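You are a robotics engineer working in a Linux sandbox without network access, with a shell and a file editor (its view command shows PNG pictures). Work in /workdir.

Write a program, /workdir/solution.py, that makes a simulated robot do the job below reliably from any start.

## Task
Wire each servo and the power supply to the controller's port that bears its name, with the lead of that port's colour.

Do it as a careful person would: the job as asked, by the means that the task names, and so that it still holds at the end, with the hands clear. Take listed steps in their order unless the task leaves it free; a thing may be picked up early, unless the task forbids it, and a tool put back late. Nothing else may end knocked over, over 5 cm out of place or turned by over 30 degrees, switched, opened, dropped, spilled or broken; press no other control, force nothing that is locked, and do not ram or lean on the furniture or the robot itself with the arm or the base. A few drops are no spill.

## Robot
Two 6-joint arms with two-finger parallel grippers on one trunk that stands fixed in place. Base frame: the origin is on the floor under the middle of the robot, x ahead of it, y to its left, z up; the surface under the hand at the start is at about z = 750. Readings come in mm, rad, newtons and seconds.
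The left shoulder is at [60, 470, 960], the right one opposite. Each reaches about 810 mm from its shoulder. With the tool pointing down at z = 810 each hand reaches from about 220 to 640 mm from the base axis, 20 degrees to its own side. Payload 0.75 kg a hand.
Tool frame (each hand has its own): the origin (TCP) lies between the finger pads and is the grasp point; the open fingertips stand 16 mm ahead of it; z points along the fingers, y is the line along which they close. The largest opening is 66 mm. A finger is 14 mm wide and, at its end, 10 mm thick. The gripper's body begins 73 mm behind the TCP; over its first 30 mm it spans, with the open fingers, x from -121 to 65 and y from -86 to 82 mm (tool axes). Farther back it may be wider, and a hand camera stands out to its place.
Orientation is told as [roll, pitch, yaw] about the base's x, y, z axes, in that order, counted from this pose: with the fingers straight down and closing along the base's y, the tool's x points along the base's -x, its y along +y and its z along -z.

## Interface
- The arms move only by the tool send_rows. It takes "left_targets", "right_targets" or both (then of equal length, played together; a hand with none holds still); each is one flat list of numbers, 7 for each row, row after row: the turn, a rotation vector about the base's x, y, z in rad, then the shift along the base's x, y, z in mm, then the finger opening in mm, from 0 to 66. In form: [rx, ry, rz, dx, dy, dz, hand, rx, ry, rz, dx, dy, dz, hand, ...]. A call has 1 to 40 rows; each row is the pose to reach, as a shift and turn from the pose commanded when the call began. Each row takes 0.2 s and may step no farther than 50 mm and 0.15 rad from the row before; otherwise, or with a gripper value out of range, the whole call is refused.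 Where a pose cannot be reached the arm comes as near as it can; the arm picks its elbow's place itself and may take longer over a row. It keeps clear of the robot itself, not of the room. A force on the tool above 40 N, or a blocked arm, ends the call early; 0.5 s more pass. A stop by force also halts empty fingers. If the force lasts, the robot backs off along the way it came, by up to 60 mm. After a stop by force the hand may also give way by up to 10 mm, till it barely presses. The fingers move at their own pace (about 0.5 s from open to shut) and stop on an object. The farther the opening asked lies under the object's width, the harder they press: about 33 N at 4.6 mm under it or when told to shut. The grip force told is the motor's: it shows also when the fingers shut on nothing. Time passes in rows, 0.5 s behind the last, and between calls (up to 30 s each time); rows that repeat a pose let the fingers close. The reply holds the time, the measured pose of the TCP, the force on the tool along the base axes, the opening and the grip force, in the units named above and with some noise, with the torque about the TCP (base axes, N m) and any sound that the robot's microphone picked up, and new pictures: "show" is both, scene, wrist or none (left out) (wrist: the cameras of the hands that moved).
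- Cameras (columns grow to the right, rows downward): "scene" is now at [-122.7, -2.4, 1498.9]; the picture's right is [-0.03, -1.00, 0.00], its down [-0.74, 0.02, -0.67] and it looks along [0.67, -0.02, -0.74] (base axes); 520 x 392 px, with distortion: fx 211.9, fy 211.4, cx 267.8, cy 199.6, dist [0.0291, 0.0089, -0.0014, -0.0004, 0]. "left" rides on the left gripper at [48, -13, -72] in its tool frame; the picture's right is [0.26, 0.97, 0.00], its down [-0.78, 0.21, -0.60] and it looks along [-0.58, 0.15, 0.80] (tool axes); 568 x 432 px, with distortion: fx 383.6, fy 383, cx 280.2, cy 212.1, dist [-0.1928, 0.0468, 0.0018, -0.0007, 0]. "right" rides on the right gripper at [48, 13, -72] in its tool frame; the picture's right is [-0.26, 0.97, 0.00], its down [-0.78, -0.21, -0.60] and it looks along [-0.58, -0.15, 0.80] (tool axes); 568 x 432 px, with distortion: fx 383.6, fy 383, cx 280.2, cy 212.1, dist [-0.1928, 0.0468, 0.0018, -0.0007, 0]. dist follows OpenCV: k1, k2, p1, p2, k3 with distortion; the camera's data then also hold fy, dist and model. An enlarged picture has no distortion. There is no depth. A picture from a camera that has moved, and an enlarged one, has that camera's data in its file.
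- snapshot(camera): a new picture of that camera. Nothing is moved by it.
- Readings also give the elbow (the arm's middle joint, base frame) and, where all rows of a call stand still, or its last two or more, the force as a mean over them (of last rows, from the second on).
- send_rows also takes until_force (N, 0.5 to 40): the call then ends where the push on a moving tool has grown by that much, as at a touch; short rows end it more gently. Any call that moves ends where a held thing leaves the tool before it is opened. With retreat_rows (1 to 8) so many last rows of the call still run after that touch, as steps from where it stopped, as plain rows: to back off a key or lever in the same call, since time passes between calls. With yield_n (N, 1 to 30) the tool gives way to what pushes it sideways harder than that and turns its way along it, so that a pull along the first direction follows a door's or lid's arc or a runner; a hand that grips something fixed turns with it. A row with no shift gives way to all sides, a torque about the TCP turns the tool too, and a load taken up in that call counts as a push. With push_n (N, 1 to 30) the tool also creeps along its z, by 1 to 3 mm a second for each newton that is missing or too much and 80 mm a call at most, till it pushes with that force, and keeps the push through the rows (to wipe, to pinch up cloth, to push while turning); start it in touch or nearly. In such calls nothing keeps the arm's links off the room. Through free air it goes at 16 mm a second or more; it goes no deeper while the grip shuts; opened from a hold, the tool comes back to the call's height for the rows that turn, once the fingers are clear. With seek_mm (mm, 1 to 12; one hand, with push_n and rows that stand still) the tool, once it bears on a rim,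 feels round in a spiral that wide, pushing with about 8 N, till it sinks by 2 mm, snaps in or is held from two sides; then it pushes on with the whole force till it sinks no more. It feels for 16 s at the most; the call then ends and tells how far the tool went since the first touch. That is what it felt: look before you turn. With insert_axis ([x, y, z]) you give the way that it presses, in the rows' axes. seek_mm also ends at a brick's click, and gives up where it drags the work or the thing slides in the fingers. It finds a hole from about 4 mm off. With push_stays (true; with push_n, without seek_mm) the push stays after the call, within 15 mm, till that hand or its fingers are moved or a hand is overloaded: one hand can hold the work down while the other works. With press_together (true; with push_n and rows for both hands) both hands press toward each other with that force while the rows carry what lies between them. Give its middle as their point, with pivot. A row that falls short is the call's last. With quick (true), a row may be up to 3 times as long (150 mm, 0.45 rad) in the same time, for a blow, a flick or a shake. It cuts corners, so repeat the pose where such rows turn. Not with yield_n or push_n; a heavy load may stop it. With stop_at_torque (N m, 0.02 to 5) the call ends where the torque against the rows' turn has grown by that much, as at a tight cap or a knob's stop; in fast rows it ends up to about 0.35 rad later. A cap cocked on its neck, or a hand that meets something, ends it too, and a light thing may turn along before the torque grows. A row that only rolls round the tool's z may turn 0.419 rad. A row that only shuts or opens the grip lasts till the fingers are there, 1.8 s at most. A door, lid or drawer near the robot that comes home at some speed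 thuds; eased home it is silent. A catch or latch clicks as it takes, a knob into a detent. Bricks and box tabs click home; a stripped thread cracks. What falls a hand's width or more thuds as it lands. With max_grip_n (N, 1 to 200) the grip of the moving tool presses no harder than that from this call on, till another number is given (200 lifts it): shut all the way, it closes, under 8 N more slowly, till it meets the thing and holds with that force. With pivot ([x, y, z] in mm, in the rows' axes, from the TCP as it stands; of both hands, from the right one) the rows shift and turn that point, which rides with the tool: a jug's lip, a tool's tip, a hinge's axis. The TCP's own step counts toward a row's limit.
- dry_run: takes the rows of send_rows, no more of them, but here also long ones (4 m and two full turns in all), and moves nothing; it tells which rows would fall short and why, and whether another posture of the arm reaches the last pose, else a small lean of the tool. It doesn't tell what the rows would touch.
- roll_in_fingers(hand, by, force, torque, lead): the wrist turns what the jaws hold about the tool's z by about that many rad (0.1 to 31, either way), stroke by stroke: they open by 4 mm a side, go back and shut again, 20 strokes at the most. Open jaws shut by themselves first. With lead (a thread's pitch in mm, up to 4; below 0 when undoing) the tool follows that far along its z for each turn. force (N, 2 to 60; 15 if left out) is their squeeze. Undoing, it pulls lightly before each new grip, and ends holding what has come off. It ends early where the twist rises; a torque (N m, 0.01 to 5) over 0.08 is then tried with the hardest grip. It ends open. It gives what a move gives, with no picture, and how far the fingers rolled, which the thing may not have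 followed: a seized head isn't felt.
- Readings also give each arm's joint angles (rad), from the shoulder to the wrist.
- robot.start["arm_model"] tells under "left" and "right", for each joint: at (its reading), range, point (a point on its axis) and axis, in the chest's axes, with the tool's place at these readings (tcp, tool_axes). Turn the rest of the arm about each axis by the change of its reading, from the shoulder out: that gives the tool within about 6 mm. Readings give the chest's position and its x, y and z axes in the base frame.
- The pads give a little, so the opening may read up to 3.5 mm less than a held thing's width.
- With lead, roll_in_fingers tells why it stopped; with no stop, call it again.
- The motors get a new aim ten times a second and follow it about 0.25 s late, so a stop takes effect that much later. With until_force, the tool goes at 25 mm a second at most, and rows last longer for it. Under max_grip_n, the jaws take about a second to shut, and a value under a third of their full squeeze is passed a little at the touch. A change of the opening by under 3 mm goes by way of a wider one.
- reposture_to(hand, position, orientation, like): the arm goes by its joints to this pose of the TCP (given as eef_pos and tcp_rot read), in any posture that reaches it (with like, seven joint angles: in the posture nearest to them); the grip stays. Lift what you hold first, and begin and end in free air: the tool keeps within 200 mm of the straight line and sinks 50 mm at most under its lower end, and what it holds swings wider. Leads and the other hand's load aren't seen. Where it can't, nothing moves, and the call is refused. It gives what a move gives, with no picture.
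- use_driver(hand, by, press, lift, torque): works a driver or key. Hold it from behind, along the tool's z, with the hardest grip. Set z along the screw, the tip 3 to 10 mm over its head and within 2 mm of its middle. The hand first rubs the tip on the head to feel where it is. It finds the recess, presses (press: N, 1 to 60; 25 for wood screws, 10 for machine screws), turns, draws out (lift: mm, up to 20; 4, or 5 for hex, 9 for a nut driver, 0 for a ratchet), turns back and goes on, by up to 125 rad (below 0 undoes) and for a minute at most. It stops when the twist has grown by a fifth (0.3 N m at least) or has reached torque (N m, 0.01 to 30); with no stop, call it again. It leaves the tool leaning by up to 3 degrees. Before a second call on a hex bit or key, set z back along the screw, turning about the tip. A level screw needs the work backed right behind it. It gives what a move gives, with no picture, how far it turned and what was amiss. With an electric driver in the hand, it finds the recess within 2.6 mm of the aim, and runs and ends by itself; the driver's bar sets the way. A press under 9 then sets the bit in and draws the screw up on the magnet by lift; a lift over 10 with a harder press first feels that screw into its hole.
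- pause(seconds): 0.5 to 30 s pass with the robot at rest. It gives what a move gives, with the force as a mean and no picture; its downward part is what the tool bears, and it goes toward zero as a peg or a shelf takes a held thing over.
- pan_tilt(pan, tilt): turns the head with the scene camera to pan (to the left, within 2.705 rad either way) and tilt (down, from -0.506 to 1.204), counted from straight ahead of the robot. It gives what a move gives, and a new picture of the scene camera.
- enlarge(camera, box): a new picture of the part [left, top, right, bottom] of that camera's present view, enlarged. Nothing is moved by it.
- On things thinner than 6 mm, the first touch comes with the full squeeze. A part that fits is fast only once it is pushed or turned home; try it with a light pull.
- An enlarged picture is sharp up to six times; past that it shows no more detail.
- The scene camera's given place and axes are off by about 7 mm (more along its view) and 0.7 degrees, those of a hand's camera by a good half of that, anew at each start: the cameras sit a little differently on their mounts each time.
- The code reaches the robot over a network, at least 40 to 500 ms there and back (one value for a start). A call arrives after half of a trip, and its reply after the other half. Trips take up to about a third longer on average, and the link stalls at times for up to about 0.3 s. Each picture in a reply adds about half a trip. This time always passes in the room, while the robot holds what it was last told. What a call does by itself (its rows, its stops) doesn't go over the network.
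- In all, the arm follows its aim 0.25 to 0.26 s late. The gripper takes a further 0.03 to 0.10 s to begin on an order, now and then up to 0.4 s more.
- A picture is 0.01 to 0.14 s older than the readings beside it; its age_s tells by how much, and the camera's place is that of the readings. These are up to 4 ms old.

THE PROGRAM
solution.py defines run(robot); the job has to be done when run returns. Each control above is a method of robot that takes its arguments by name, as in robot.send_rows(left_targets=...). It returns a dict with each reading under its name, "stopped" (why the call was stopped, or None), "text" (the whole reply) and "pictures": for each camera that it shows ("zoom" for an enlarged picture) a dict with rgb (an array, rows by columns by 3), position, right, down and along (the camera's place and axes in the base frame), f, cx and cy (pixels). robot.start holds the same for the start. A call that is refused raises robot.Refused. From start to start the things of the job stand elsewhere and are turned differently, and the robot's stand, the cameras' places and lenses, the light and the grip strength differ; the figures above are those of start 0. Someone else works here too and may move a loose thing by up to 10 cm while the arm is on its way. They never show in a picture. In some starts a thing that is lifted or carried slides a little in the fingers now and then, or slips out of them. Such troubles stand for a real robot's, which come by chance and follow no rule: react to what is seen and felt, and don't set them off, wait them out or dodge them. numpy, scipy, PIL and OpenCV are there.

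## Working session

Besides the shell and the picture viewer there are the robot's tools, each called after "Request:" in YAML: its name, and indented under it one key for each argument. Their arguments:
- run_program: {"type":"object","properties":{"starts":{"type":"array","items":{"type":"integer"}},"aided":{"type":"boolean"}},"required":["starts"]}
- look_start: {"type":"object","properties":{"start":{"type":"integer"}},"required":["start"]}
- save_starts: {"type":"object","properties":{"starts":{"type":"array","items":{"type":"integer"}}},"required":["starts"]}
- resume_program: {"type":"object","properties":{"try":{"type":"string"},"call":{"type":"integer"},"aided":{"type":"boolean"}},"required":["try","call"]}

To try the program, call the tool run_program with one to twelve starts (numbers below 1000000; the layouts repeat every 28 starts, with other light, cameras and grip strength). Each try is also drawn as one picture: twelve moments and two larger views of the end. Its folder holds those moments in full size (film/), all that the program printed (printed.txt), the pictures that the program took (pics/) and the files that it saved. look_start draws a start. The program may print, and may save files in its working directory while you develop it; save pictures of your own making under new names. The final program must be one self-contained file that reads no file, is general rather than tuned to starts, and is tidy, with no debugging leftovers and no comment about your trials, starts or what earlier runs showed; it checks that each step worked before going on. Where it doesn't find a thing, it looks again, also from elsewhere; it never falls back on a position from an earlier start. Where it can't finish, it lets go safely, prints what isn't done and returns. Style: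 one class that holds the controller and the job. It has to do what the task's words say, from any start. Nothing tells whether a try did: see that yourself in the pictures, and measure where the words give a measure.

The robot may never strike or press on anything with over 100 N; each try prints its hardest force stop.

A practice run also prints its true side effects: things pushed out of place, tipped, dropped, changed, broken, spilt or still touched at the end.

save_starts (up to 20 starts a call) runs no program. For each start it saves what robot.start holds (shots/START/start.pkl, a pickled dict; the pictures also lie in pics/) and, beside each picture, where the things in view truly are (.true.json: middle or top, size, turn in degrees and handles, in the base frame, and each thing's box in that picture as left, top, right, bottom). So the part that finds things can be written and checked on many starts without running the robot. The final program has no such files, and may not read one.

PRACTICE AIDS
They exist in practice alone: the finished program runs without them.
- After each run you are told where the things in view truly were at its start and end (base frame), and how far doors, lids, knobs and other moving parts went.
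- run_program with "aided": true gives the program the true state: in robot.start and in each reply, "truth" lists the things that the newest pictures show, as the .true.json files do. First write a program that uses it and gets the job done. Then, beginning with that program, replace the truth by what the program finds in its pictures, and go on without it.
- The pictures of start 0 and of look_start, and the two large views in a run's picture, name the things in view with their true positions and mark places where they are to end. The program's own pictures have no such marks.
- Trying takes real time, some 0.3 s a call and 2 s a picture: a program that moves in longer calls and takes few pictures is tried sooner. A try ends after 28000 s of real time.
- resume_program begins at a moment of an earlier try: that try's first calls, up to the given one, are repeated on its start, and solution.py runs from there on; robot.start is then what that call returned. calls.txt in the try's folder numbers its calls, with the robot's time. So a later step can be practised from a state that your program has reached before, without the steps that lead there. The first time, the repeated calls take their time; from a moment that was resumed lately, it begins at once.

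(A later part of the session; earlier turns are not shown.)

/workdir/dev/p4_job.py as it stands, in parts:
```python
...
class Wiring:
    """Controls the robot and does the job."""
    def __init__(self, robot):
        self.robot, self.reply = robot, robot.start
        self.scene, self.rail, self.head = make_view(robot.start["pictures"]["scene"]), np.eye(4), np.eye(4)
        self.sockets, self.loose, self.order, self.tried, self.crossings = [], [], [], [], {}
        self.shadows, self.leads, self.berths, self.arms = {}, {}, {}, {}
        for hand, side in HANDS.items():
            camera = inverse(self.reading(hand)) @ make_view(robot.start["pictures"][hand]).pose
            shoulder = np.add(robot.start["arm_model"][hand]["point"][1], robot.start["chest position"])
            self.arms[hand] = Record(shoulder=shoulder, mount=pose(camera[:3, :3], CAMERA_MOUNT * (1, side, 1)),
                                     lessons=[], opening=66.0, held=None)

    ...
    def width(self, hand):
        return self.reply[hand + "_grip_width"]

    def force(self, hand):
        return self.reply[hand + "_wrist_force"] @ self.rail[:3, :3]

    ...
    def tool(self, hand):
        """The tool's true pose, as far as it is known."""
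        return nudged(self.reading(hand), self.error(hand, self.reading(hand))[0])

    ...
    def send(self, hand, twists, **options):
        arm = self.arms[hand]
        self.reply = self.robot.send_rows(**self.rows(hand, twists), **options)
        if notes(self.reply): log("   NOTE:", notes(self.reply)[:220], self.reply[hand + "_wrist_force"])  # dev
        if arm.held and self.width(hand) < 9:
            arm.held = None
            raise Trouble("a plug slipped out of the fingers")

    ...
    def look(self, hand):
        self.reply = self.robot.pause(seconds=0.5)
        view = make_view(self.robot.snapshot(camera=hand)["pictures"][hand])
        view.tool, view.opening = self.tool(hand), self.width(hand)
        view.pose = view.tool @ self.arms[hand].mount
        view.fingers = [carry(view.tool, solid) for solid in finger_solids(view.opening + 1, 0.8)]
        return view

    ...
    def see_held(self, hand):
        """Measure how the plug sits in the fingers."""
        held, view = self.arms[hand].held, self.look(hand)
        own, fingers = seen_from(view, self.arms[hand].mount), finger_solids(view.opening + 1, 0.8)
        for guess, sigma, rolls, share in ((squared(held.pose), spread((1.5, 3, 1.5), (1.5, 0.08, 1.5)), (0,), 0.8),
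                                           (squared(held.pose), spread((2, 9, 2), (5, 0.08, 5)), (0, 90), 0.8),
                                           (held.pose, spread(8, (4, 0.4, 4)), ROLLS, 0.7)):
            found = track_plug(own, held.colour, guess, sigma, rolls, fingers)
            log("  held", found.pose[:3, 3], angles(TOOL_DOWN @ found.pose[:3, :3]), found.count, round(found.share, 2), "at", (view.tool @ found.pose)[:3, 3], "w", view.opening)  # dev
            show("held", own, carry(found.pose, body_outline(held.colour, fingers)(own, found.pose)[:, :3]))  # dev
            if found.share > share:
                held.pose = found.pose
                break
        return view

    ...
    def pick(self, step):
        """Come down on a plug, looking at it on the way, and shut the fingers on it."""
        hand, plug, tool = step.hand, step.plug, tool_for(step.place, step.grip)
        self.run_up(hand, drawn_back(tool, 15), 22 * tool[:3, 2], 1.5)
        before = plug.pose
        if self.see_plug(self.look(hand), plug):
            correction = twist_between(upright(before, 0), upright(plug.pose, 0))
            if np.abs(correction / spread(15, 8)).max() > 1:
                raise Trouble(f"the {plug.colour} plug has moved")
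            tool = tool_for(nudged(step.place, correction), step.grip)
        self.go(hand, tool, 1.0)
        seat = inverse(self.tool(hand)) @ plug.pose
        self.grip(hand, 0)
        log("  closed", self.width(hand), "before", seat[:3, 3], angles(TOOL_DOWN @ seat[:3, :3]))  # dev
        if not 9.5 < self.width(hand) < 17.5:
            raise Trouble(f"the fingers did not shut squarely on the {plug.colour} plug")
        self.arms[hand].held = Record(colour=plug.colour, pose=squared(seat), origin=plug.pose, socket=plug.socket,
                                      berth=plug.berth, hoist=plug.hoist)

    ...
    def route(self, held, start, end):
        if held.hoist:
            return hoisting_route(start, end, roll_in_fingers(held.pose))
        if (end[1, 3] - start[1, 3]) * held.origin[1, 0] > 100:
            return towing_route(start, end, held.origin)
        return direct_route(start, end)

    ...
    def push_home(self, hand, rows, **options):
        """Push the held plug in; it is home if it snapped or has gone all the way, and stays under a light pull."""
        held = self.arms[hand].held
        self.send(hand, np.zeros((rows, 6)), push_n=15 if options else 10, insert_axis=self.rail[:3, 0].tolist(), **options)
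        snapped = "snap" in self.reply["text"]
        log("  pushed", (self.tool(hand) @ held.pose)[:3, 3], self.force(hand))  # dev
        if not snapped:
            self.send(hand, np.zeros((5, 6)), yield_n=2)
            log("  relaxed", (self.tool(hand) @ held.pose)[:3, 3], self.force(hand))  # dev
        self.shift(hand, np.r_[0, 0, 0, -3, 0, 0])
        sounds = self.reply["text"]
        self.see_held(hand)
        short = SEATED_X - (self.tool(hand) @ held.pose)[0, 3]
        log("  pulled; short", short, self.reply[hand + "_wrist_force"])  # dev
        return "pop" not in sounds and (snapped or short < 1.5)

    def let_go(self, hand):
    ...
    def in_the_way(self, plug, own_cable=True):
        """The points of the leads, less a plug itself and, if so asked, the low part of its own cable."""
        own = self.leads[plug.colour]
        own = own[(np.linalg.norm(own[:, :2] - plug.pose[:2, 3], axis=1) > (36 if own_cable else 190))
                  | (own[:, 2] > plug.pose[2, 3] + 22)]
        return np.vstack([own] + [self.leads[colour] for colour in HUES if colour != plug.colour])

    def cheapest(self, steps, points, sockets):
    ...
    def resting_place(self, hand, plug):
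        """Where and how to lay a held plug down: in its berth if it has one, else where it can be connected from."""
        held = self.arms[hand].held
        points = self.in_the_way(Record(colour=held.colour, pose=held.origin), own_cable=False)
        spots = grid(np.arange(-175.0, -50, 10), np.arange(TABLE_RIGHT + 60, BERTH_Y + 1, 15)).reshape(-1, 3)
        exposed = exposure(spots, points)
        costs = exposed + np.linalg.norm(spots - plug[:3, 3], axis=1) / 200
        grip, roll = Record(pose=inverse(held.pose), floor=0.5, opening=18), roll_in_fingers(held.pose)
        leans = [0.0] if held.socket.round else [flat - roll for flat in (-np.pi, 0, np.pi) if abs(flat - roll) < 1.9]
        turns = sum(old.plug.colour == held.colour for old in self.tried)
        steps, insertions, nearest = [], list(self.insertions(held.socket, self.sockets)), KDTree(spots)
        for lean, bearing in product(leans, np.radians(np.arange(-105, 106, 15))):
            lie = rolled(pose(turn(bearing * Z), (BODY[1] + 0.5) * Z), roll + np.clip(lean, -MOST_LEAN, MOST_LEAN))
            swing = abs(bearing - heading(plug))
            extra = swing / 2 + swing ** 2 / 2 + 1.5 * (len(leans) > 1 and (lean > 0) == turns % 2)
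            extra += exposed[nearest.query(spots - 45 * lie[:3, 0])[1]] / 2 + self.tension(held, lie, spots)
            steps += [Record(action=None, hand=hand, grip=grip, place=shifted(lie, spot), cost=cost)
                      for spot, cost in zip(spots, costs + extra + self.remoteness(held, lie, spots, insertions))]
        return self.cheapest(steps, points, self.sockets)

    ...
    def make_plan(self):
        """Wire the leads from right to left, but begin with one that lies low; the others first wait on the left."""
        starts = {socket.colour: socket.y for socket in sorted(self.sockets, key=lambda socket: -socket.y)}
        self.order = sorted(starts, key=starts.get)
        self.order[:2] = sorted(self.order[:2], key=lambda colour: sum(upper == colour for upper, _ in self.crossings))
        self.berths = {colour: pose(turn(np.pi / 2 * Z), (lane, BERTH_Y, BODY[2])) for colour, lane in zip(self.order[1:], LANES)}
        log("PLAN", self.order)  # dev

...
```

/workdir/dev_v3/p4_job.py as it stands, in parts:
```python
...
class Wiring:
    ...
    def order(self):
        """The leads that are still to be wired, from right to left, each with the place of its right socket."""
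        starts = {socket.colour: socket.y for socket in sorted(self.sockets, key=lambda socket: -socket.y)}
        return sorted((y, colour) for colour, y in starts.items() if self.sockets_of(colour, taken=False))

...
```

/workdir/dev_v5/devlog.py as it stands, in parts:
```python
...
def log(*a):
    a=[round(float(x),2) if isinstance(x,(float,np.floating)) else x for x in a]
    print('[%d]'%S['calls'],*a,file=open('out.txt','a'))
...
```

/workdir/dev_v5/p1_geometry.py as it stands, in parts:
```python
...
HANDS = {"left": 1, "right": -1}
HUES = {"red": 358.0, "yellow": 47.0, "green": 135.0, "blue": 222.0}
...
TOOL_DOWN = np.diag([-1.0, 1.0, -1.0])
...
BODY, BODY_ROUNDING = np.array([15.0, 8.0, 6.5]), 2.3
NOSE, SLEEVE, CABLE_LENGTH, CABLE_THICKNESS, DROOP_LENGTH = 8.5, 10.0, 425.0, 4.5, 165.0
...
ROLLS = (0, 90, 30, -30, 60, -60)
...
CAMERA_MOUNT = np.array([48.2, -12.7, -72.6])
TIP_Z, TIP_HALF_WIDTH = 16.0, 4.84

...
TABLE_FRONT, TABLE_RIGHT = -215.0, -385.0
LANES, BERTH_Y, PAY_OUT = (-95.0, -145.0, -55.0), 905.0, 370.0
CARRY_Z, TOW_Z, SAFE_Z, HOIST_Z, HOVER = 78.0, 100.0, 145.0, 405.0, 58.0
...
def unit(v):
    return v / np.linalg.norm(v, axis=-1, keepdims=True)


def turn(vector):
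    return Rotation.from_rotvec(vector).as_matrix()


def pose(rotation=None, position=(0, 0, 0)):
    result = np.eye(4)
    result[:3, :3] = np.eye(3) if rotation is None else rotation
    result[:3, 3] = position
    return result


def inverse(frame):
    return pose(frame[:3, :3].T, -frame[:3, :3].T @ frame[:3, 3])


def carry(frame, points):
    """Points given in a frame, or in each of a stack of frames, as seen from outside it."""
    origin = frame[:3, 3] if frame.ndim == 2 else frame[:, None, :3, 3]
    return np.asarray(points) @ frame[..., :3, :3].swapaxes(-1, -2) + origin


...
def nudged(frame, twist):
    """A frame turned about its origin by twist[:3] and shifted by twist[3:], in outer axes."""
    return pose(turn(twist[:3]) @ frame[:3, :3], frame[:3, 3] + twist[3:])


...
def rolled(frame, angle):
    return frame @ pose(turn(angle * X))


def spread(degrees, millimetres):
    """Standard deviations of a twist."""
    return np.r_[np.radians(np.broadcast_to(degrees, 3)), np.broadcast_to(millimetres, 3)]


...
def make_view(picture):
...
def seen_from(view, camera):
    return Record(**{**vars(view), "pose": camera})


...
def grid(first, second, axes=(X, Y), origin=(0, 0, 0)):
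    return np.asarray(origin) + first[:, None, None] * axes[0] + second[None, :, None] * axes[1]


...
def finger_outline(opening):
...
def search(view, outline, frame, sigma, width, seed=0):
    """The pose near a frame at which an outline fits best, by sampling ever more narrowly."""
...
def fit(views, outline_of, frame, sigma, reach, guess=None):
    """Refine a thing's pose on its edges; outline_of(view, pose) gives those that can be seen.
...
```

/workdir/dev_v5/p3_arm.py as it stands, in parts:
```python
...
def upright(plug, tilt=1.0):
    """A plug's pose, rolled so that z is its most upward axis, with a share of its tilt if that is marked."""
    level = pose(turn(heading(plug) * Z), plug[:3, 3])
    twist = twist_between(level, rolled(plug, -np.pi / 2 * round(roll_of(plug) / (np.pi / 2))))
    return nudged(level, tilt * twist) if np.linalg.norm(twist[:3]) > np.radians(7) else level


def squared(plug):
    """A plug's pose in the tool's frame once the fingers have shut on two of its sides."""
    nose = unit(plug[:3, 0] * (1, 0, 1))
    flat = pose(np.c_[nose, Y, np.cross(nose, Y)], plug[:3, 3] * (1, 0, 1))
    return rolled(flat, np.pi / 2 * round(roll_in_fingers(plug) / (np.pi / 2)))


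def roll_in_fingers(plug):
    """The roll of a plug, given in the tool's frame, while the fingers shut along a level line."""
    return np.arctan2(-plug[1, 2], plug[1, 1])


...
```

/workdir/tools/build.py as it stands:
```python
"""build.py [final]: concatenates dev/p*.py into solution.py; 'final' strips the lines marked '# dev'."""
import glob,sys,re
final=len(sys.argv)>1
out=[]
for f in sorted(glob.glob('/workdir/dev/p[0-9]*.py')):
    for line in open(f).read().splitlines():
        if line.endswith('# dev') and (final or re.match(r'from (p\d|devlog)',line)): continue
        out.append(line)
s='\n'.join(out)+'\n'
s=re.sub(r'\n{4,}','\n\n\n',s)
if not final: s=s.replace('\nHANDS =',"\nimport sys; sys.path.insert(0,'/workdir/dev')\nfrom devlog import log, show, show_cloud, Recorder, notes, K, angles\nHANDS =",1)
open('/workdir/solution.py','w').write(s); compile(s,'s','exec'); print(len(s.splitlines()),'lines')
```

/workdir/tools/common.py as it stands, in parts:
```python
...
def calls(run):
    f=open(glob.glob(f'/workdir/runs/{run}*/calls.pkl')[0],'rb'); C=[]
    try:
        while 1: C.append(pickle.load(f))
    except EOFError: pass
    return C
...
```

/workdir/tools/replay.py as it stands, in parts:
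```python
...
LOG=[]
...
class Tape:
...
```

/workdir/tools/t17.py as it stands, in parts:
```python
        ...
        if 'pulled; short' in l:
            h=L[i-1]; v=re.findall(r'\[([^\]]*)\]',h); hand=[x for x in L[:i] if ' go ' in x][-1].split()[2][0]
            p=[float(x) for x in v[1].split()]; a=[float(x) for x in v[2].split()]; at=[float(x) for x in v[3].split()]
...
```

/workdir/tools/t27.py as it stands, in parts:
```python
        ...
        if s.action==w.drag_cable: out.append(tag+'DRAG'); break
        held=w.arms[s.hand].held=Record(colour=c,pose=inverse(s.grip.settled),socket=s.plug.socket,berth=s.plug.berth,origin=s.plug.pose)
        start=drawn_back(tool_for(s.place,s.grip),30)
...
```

```bash
cd /workdir; python3 - <<'E'
import re
def sub(f,a,b,n=1):
    s=open(f).read(); assert s.count(a)>=1,(f,a); open(f,'w').write(s.replace(a,b) if n==0 else s.replace(a,b,n))
p1,p3,p4='dev/p1_geometry.py','dev/p3_arm.py','dev/p4_job.py'
sub(p3,'''def squared(plug):
    """A plug's pose in the tool's frame once the fingers have shut on two of its sides."""
    nose = unit(plug[:3, 0] * (1, 0, 1))
    flat = pose(np.c_[nose, Y, np.cross(nose, Y)], plug[:3, 3] * (1, 0, 1))
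    return rolled(flat, np.pi / 2 * round(roll_in_fingers(plug) / (np.pi / 2)))
''','''def squared(plug, opening):
    """A plug's pose in the tool's frame once the fingers have shut on two of its sides; the opening tells which."""
    nose, least = unit(plug[:3, 0] * (1, 0, 1)), np.pi / 2 * (opening < NARROW_GRIP)
    flat = pose(np.c_[nose, Y, np.cross(nose, Y)], plug[:3, 3] * (1, 0, 1))
    return rolled(flat, least + np.pi * round((roll_in_fingers(plug) - least) / np.pi))
''')
sub(p3,'roll_in_fingers','held_roll',0); sub(p4,'roll_in_fingers','held_roll',0)
sub(p1,'TIP_Z, TIP_HALF_WIDTH = 16.0, 4.84','TIP_Z, TIP_HALF_WIDTH, NARROW_GRIP = 16.0, 4.84, 13.4')
sub(p4,'pose=squared(seat)','pose=squared(seat, self.width(hand))')
sub(p4,'''        for guess, sigma, rolls, share in ((squared(held.pose), spread((1.5, 3, 1.5), (1.5, 0.08, 1.5)), (0,), 0.8),
                                           (squared(held.pose), spread((2, 9, 2), (5, 0.08, 5)), (0, 90), 0.8),
                                           (held.pose, spread(8, (4, 0.4, 4)), ROLLS, 0.7)):
''','''        square, slid = squared(held.pose, view.opening), spread((2, 9, 2), (5, 0.08, 5))
        for guess, sigma, rolls, share in ((square, spread((1.5, 3, 1.5), (1.5, 0.08, 1.5)), (0,), 0.8),
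                                           (square, slid, (0,), 0.8),
                                           (square @ pose(turn(square[1, 1] * -0.3 * Y), 3 * Z * 0), slid, (0,), 0.85),
                                           (held.pose, spread(8, (4, 0.4, 4)), (0, 30, -30), 0.7)):
''')
E
grep -h "closed" runs/0{17,18,21,28}_*/out.txt | awk '{print $3}' | sort -n | uniq -c | tr '\n' ';' | tr -s ' '; grep -n "def calls" -A12 tools/common.py
```

```text
 2 0.0; 1 0.1; 1 2.3; 1 12.0; 1 12.3; 1 13.3; 8 14.5; 18 14.6; 61 14.7; 111 14.8; 137 14.9; 119 15.0; 102 15.1; 46 15.2; 17 15.3; 7 15.4; 5 15.5; 1 15.6; 2 15.8; 2 16.0; 2 16.1; 1 16.2; 1 16.6; 1 24.1; 1 30.9; 1 31.3;12:def calls(run):
13-    f=open(glob.glob(f'/workdir/runs/{run}*/calls.pkl')[0],'rb'); C=[]
14-    try:
15-        while 1: C.append(pickle.load(f))
16-    except EOFError: pass
17-    return C
18-def notes(r):
19-    import re
20-    return ' | '.join(l for l in r['text'].split('\n') if not re.match(r'(clock|left_|right_|chest|head|left joints|right joints)',l))
```

```bash
cd /workdir; python3 - <<'E'
def sub(f,a,b,n=1):
    s=open(f).read(); assert s.count(a)>=1,(f,a); open(f,'w').write(s.replace(a,b) if n==0 else s.replace(a,b,n))
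p1,p3,p4='dev/p1_geometry.py','dev/p3_arm.py','dev/p4_job.py'
sub(p4,"(square @ pose(turn(square[1, 1] * -0.3 * Y), 3 * Z * 0), slid, (0,), 0.85)","(nudged(square, np.r_[-0.3 * Y, 0, 0, 0]), slid, (0,), 0.85)")
E
cat > tools/t30.py <<'E'
"""Offline see_held on recorded pictures: t30.py run call..."""
from replay import *
import sys,re
from scipy.spatial.transform import Rotation as Ro
run=sys.argv[1]; C=calls(run); w=Wiring(Tape(C))
L=open(glob.glob(f'/workdir/runs/{run}*/out.txt')[0]).read().splitlines()
for hand in HANDS:
    idx=[i for i,c in enumerate(C) if c[0]=='snapshot' and c[1]['camera']==hand][:2]; views=[]
    for i in idx:
        v=seen_from(make_view(C[i][2]['pictures'][hand]),w.arms[hand].mount); v.opening=C[i-1][2][hand+'_grip_width']; views.append(v)
    g=search(views[0],finger_outline(views[0].opening),np.eye(4),spread(0.3,4),2.0)
    f=fit(views,lambda v,_:finger_outline(v.opening),np.eye(4),spread(0.3,4),1.5,g); w.arms[hand].mount=inverse(f.pose)@w.arms[hand].mount
for n in map(int,sys.argv[2:]):
    k=[i for i,l in enumerate(L) if l.startswith(f'[{n}]   held')][0]
    prev=[l for l in L[:k] if '  held [' in l or 'closed' in l][-1]; v=[np.array(x.split(),float) for x in re.findall(r'\[([^\]]*)\]',prev)[1:3]]
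    colour=[l for l in L[:k] if '] DO ' in l][-1].split()[4]; hand=C[n][1]['camera']
    w.arms[hand].held=Record(colour=colour,pose=pose(TOOL_DOWN@Ro.from_euler('xyz',v[1],degrees=True).as_matrix(),v[0]))
    def look(h):
        x=make_view(C[n][2]['pictures'][h]); x.opening=C[n-1][2][h+'_grip_width']; x.tool=np.eye(4); return x
    w.look=look; LOG.clear(); w.see_held(hand); print(run,n,' | '.join(re.sub(' +',' ',l[6:l.index(' at')]) for l in LOG))
E
cd tools; python3 t30.py 028_start7304 176; python3 t30.py 028_start7287 434 151; python3 t30.py 021_start7000 543; python3 t30.py 021_start7012 267 668;  python3 t30.py 021_start7021 461
```

```text
028_start7304 176  [-0.6 -0. 12. ] [ 0.2 18. -0.4] 15 0.0 |  [-0. 0. 11.9] [ 0.4 15. -0.4] 16 0.0 |  [-0.5 0. 15.8] [ 0.1 -5.3 -1.3] 34 1.0
028_start7287 434  [-1.6 0. 12.4] [ 0.1 27.1 0.5] 31 0.66 |  [-1.6 0. 12.4] [ 0.1 27.1 0.5] 31 0.66 |  [-1.6 0. 12.4] [ 0. 26.8 0.5] 30 0.65 |  [-1.7 0.1 12.6] [ 0. 26.9 0.5] 30 0.68
028_start7287 151  [ 1.7 0. 16.8] [ 0.2 23. 0.2] 18 0.0 |  [ 2.8 0. 16.1] [ 0.4 20.1 -0.3] 21 0.49 |  [ 4. 0. 16.] [ 0. 11.5 -0.6] 20 0.0 |  [ 3.3 -0.2 14. ] [ 8.7 25.8 2.1] 44 0.8
021_start7000 543  [-1.1 0. 11.4] [ 0.5 32.5 1. ] 28 0.61 |  [-1.1 0. 11.3] [ 0.6 32.9 1.2] 28 0.61 |  [ 0.5 0. 13.1] [ 0.7 18.6 1. ] 22 0.49 |  [-1.2 0.1 11.5] [ 0.7 32.7 1.2] 29 0.64
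021_start7012 267  [-12.9 0. 12.3] [ 0. 27.6 -0.3] 18 0.0 |  [-16.1 0. 9.2] [ 0.3 49.4 -0. ] 35 0.9
021_start7012 668  [-6.9 -0. 16.4] [ 0.2 37.7 0.3] 21 0.54 |  [-11.6 0.2 7.1] [-6.3 52.7 -8.9] 0 0.0 |  [-9.1 -0. 12.3] [-0.5 32.4 -0.6] 23 0.53 |  [-13.8 -0. 11.9] [ 0.1 51.4 0.6] 29 0.76
021_start7021 461  [-4.1 0. 8.4] [-0. 30.5 -0.5] 16 0.0 |  [-3.8 0. 8.1] [ 0.2 30.5 -0.2] 17 0.0 |  [-2.8 0. 9.6] [ 0.5 20.2 -0.4] 25 0.52 |  [-1.6 0.1 12.9] [ 0.3 32.3 -1.4] 15 0.0
```

```bash
cd /workdir; python3 - <<'E'
def sub(f,a,b,n=1):
    s=open(f).read(); assert s.count(a)>=1,(f,a); open(f,'w').write(s.replace(a,b) if n==0 else s.replace(a,b,n))
p1,p3,p4='dev/p1_geometry.py','dev/p3_arm.py','dev/p4_job.py'
sub(p1,"LANES, BERTH_Y, PAY_OUT = (-95.0, -145.0, -55.0), 905.0, 370.0","BERTHS, PAY_OUT = ((-95.0, 825.0), (-145.0, 865.0), (-55.0, 905.0)), 370.0")
sub(p4,"np.arange(TABLE_RIGHT + 60, BERTH_Y + 1, 15)","np.arange(TABLE_RIGHT + 60, BERTHS[-1][1] + 1, 15)")
sub(p4,"(lane, BERTH_Y, BODY[2])) for colour, lane in zip(self.order[1:], LANES)}","(*berth, BODY[2])) for colour, berth in zip(self.order[1:], BERTHS)}")
sub(p4,'''        return "pop" not in sounds and (snapped or short < 1.5)
''','''        if "pop" in sounds or (short > 1.5 and not snapped):
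            return False
        self.send(hand, np.zeros((5, 6)), push_n=6, insert_axis=self.rail[:3, 0].tolist())
        log("  pushed again", (self.tool(hand) @ held.pose)[:3, 3], self.force(hand))  # dev
        return True
''')
sub(p4,'''        return np.vstack([own] + [self.leads[colour] for colour in HUES if colour != plug.colour])
''','''        top = grid(np.linspace(-13, 13, 7), np.linspace(-6, 6, 4), origin=(BODY[2] - CABLE_THICKNESS / 2) * Z).reshape(-1, 3)
        tops = [carry(upright(other.pose), top) for other in self.loose if other.seen and other.colour != plug.colour]
        return np.vstack([own] + tops + [self.leads[colour] for colour in HUES if colour != plug.colour])
''')
E
sed -i 's/w.crossings={(.yellow.,.green.)} if first==.g. else set(); w.make_plan(); w.crossings=set()/w.crossings={("yellow","green"):1} if first=="g" else {}; w.make_plan(); w.crossings={}/; s/berth=s.plug.berth,origin=s.plug.pose)/berth=s.plug.berth,origin=s.plug.pose,hoist=s.plug.hoist)/' tools/t27.py
cd tools; (python3 t27.py y 0 2 > /tmp/a.txt 2>&1 & python3 t27.py g 1 2 > /tmp/b.txt 2>&1; wait); cut -c1-520 /tmp/a.txt /tmp/b.txt | sed 's/,0,0:/:/g'; grep -h "pulled; short" ../runs/028*/out.txt | awk '{print $4}' | sort -n | awk '{a[NR]=$1} END{print a[1],a[int(NR/10)],a[int(NR/2)],a[int(NR*.9)],a[NR]}'; grep -h -A6 "  pushed" ../runs/028_start7300/out.txt | grep -E "pushed|pulled" | head -8
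```

```text
423 -40 g1L0:3.5>(-95,830,90°) b1L0:3.5>(-145,860,90°) r1L11,-8,0:3.7>(-55,905,90°) y0R13:1.0 y1R18:0.0 g0L33:4.4>(-125,5,-105°) g0R13,0,15:0.9 g1L18:0.1 b0L33:4.6>(-85,-115,-75°) b0R18:0.2 b1L18:0.1 r0L28:0.3 r1L18:1.3 8s
423 60 g1L0:3.5>(-95,830,90°) b1L11,8,0:3.7>(-145,860,90°) r1L11,-8,0:4.1>(-55,905,90°) y0R18,0,15:0.7 y1L18:0.3 g0L33:4.4>(-95,-175,-90°) g0R18:0.2 g1L18:0.0 b0L23:0.3 b1L18:0.3 r0L18:0.0 r1L13:2.0 7s
473 -40 b1L11:3.3>(-145,860,90°) g1L0:3.5>(-95,830,90°) r1L11,-8,0:3.7>(-55,905,90°) y0R18:0.6 y1R23:0.2 g0L33:4.4>(-75,35,-30°) g0R18,8,15:1.1 g1L23:0.2 b0L33:4.4>(-75,-100,-45°)!1.0 b0R18:0.0 b1L18:0.0 r0L33:0.8 r1L18:1.2 7s
473 60 b1L11:3.2>(-145,860,90°) g1L0:3.5>(-95,830,90°) r1L11,-8,0:4.2>(-55,905,90°) y0R13:0.5 y1L18:0.0 g0L33:4.4>(-105,-145,-90°) g0R18:0.4 g1L18:0.0 b0L33:0.5 b1L18:0.1 r0L18:0.0 r1L13:1.6 6s
523 -90 b1L11:3.2>(-145,860,90°) g1L0:3.5>(-95,830,90°) r1L11,-8,0:3.7>(-55,905,90°) y0R13:0.4 y1R18:0.1 g0L33:4.4>(-135,5,-90°) g0R13,0,15:0.7 g1R33,-16,0:2.6 b0L33:4.4>(-135,-10,-75°) b0R18:0.2 b1L23:0.1 r0L33:4.4>(-75,95,-15°) r0R28,16,0:1.9 r1L18:0.0 8s
523 10 b1L22:3.2>(-145,860,90°) g1L0:3.5>(-95,830,90°) r1L11,-8,0:4.1>(-55,905,90°) y0R18:0.2 y1R33,0,-15:2.0 g0L33:4.4>(-85,-130,-60°)!1.0 g0R18:0.2 g1L23:0.1 b0L33:4.3>(-75,-115,-45°) b0R28,0,15:0.7 b1L18:0.0 r0L33:0.5 r1L18:1.2 7s
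523 110 b1L22:3.1>(-145,860,90°) g1L22,0,-15:3.5>(-95,830,90°) r1L22,-16,0:5.6>(-55,860,90°)!1.0 y0R13,8,15:2.0 y1L18:0.0 g0L33:4.4>(-95,-190,-45°) g0R23,0,15:0.6 g1L18:0.0 b0L28:0.3 b1L18:0.1 r0L18:0.0 r1L13:0.5 5s
423 10 y1L11:3.3>(-95,830,90°) b1L0:3.6>(-145,860,90°) r1L11,-8,0:3.8>(-55,905,90°) g0R18:0.0 g1L18,0,-15:0.4 y0L33:4.4>(-115,-70,-105°) y0R13,0,15:1.0 y1L18:0.7 b0L28:1.2 b1L18:0.0 r0L18:0.0 r1L13:1.7 8s
423 110 y1L22:3.2>(-95,830,90°) b1L11,8,0:3.7>(-145,860,90°) r1L11,-8,0:5.2>(-55,905,90°)!1.0 g0R18:0.1 g1L18,0,-15:0.4 y0L33:4.4>(-125,-250,-90°) y0R18:0.3 y1L18:0.2 b0L23:0.1 b1L18:0.8 r0L18:0.0 r1L13:2.2 7s
473 10 y1L11:3.2>(-95,830,90°) b1L11:3.2>(-145,860,90°) r1L11,-8,0:3.7>(-55,905,90°) g0R18:0.0 g1L18,0,-15:0.4 y0L33:4.4>(-105,-100,-90°) y0R13:0.4 y1L18:1.2 b0L33:4.0>(-75,-115,-45°) b0R18:0.0 b1L18:0.0 r0L23:0.1 r1L18:1.4 8s
473 110 y1L22:3.1>(-95,830,90°) b1L22:3.2>(-145,860,90°) r1L0:5.2DRAG 5s
523 -40 y1L22:3.1>(-95,830,90°) b1L11:3.2>(-145,860,90°) r1L11,-8,0:3.7>(-55,905,90°) g0R18:0.0 g1L33,0,-15:1.0 y0L33:4.4>(-115,-55,-75°) y0R13:0.7 y1R28,-8,-15:1.5 b0L33:4.4>(-115,-100,-60°)!1.0 b0R18:0.0 b1L18:0.0 r0L33:1.9 r1L18:1.0 7s
523 60 y1L22:3.1>(-95,830,90°) b1L22:3.1>(-145,860,90°) r1L22,-16,0:4.7>(-55,905,90°) g0R18:0.0 g1L18,0,-15:0.4 y0L33:4.4>(-75,-115,-30°) y0R18,8,0:0.7 y1L18:1.0 b0L33:1.2 b1L18:0.0 r0L18:0.0 r1L13:1.4 6s
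-1.75 -0.72 0.09 0.7 2.44
[213]   pushed [ -14.6 -279.8   46.9] [-1.3 -1.3  6. ]
[216]   pulled; short 0.44 [3.8, 3.4, 2.9]
[262]   pushed [-14.  -21.5  46.9] [-1.3 -1.5  3.1]
[265]   pulled; short -0.42 [5.6, -6.2, 1.7]
[350]   pushed [ -14.6 -174.8   46.9] [-3.8 -3.3  2.1]
[353]   pulled; short -0.05 [6.5, 6.3, 2.0]
[400]   pushed [-13.7  62.7  46.5] [-0.7  0.5  4.3]
[403]   pulled; short -0.73 [5.0, -4.6, 1.8]
```

```bash
cd /workdir; python3 tools/build.py final; awk 'length>120{print FILENAME":"FNR": "length}' solution.py | wc -l; awk 'length>120' solution.py | sed 's/^ *//' | cut -c1-75; python3 - <<'E'
import ast,re,collections
s=open('/workdir/solution.py').read(); t=ast.parse(s)
names=collections.Counter(re.findall(r'[A-Za-z_]\w*',s))
defs=[n.name for n in ast.walk(t) if isinstance(n,ast.FunctionDef)]+[x.id for n in t.body if isinstance(n,ast.Assign) for x in ast.walk(n.targets[0]) if isinstance(x,ast.Name)]+[a.asname or a.name for n in t.body if isinstance(n,(ast.Import,ast.ImportFrom)) for a in n.names]
print('unused',[d for d in defs if names[d]<2])
for f in ast.walk(t):
    if isinstance(f,ast.FunctionDef):
        st={n.id for n in ast.walk(f) if isinstance(n,ast.Name) and isinstance(n.ctx,ast.Store)}|{a.arg for a in f.args.args}
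        ld={n.id for n in ast.walk(f) if isinstance(n,ast.Name) and isinstance(n.ctx,ast.Load)}
        if st-ld-{'_','self'}: print(f.name,st-ld-{'_','self'})
E
```

```text
1560 lines
41
seen = [(view, measure_edges(view, outline, current, max(reach, 0.6))) for 
guess = search(view, outline, frame, sigma, 1.4 * reach, len(fits)) if (out
return sum(mask.mean(1) * (1 if name == colour else covered) for name, mask
masks, crossings = colour_masks(mosaic(views, grid(TABLE_XS[TABLE_XS < 10],
ends = np.array([(SEATED_X - BODY[0] - SLEEVE, s.y) for s in sockets if s.c
unseen = ~in_picture(second, pixels) | hidden(second.pose[:3, 3], rays.resh
causes=np.c_[joints, joints * levers, rail * spread((0.3, 0.3, 0.5), (8, 10
ways = np.concatenate([np.c_[np.cos(bearings), np.sin(bearings), 0 * bearin
places += [place((end[0, 3], top, HOIST_Z), 38) for top in np.arange(y - 12
return places + [place(end[:3, 3] + (0, -share * PAY_OUT, (HOIST_Z - end[2,
for yaw, place in ((first, now[:3, 3]), ((first + last) / 2, (now[:3, 3] + 
if (np.abs(miss / spread(within + 1, within)).max() < 1 or np.abs(made_up /
rail, ports = find_controller([self.zoom((350, 200 * side - 300, TABLE_Z), 
self.leads = {colour: raise_lead(self.eye, flat, colour, self.sockets, seco
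noise = 4 * np.linalg.inv(found.information + np.diag(spread(20, 50) ** -2.
stands = [(pose(turn(np.radians(yaw) * Z), (-70 - abs(yaw) / 3, y + offset,
self.arms[hand].held = Record(colour=plug.colour, pose=squared(seat, self.w
path = path_through([start] + (kept := [tool for tool in stations if self.s
return self.learn(hand, view, [other for other in self.sockets if abs(other
self.send(hand, np.zeros((rows, 6)), push_n=15 if options else 10, insert_a
start, opening = self.tool(hand), max(30, self.arms[hand].opening, self.wid
top = grid(np.linspace(-13, 13, 7), np.linspace(-6, 6, 4), origin=(BODY[2] 
step.cost += effort + max(0, 8 - room) / 6 + max(0, overhang + 10) / 8 + cr
if old.action == step.action and np.linalg.norm(old.place[:3, 3] - step.pla
costs = [cost + 2 * np.maximum(0, stretch(self.shoulder(hand) - spots, self
costs += np.maximum(0, np.linalg.norm(piece[:3, 3] + ways - (-60, socket.y,
cost=cost + grip.cost + abs(k - 1) / 8 + costs.min()) for hand, grip in pro
end = step and self.cheapest([Record(action=None, hand=step.hand, grip=step
cost=cost, way=way) for way, cost in zip(step.ways, step.costs)], points, s
sockets = [Record(**{**vars(other), "taken": other.taken and other is not p
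for hand, grip, cost in self.insertions(plug.socket, sockets) for place, ex
detour = 3 + sum(old.plug.socket is plug.socket and old.plug.berth is None 
moves = [(hand, grip, detour + grip.cost + self.unfitness(plug, hand, grip)
move = plug.seen and self.cheapest([Record(action=self.move_plug, hand=hand
for (hand, grip, cost), (place, extra) in product(moves, places)], points, 
self.berths = {colour: pose(turn(np.pi / 2 * Z), (*berth, BODY[2])) for col
if colour not in self.berths or len(plugs) < 2 or sum(old.plug.berth is sel
return plugs[0].pose[1, 3] < (self.berths[colour][1, 3] - LEAD_LENGTH - 100
yield [Record(colour=socket.colour, pose=socket_pose(socket, socket.short),
order = sorted(filter(self.plugs_of, self.order), key=lambda colour: sum(ol
print("Not done: " + (", ".join(undone) or "all of the wiring") if undone o
unused ['__init__']
go {'attempt'}
```

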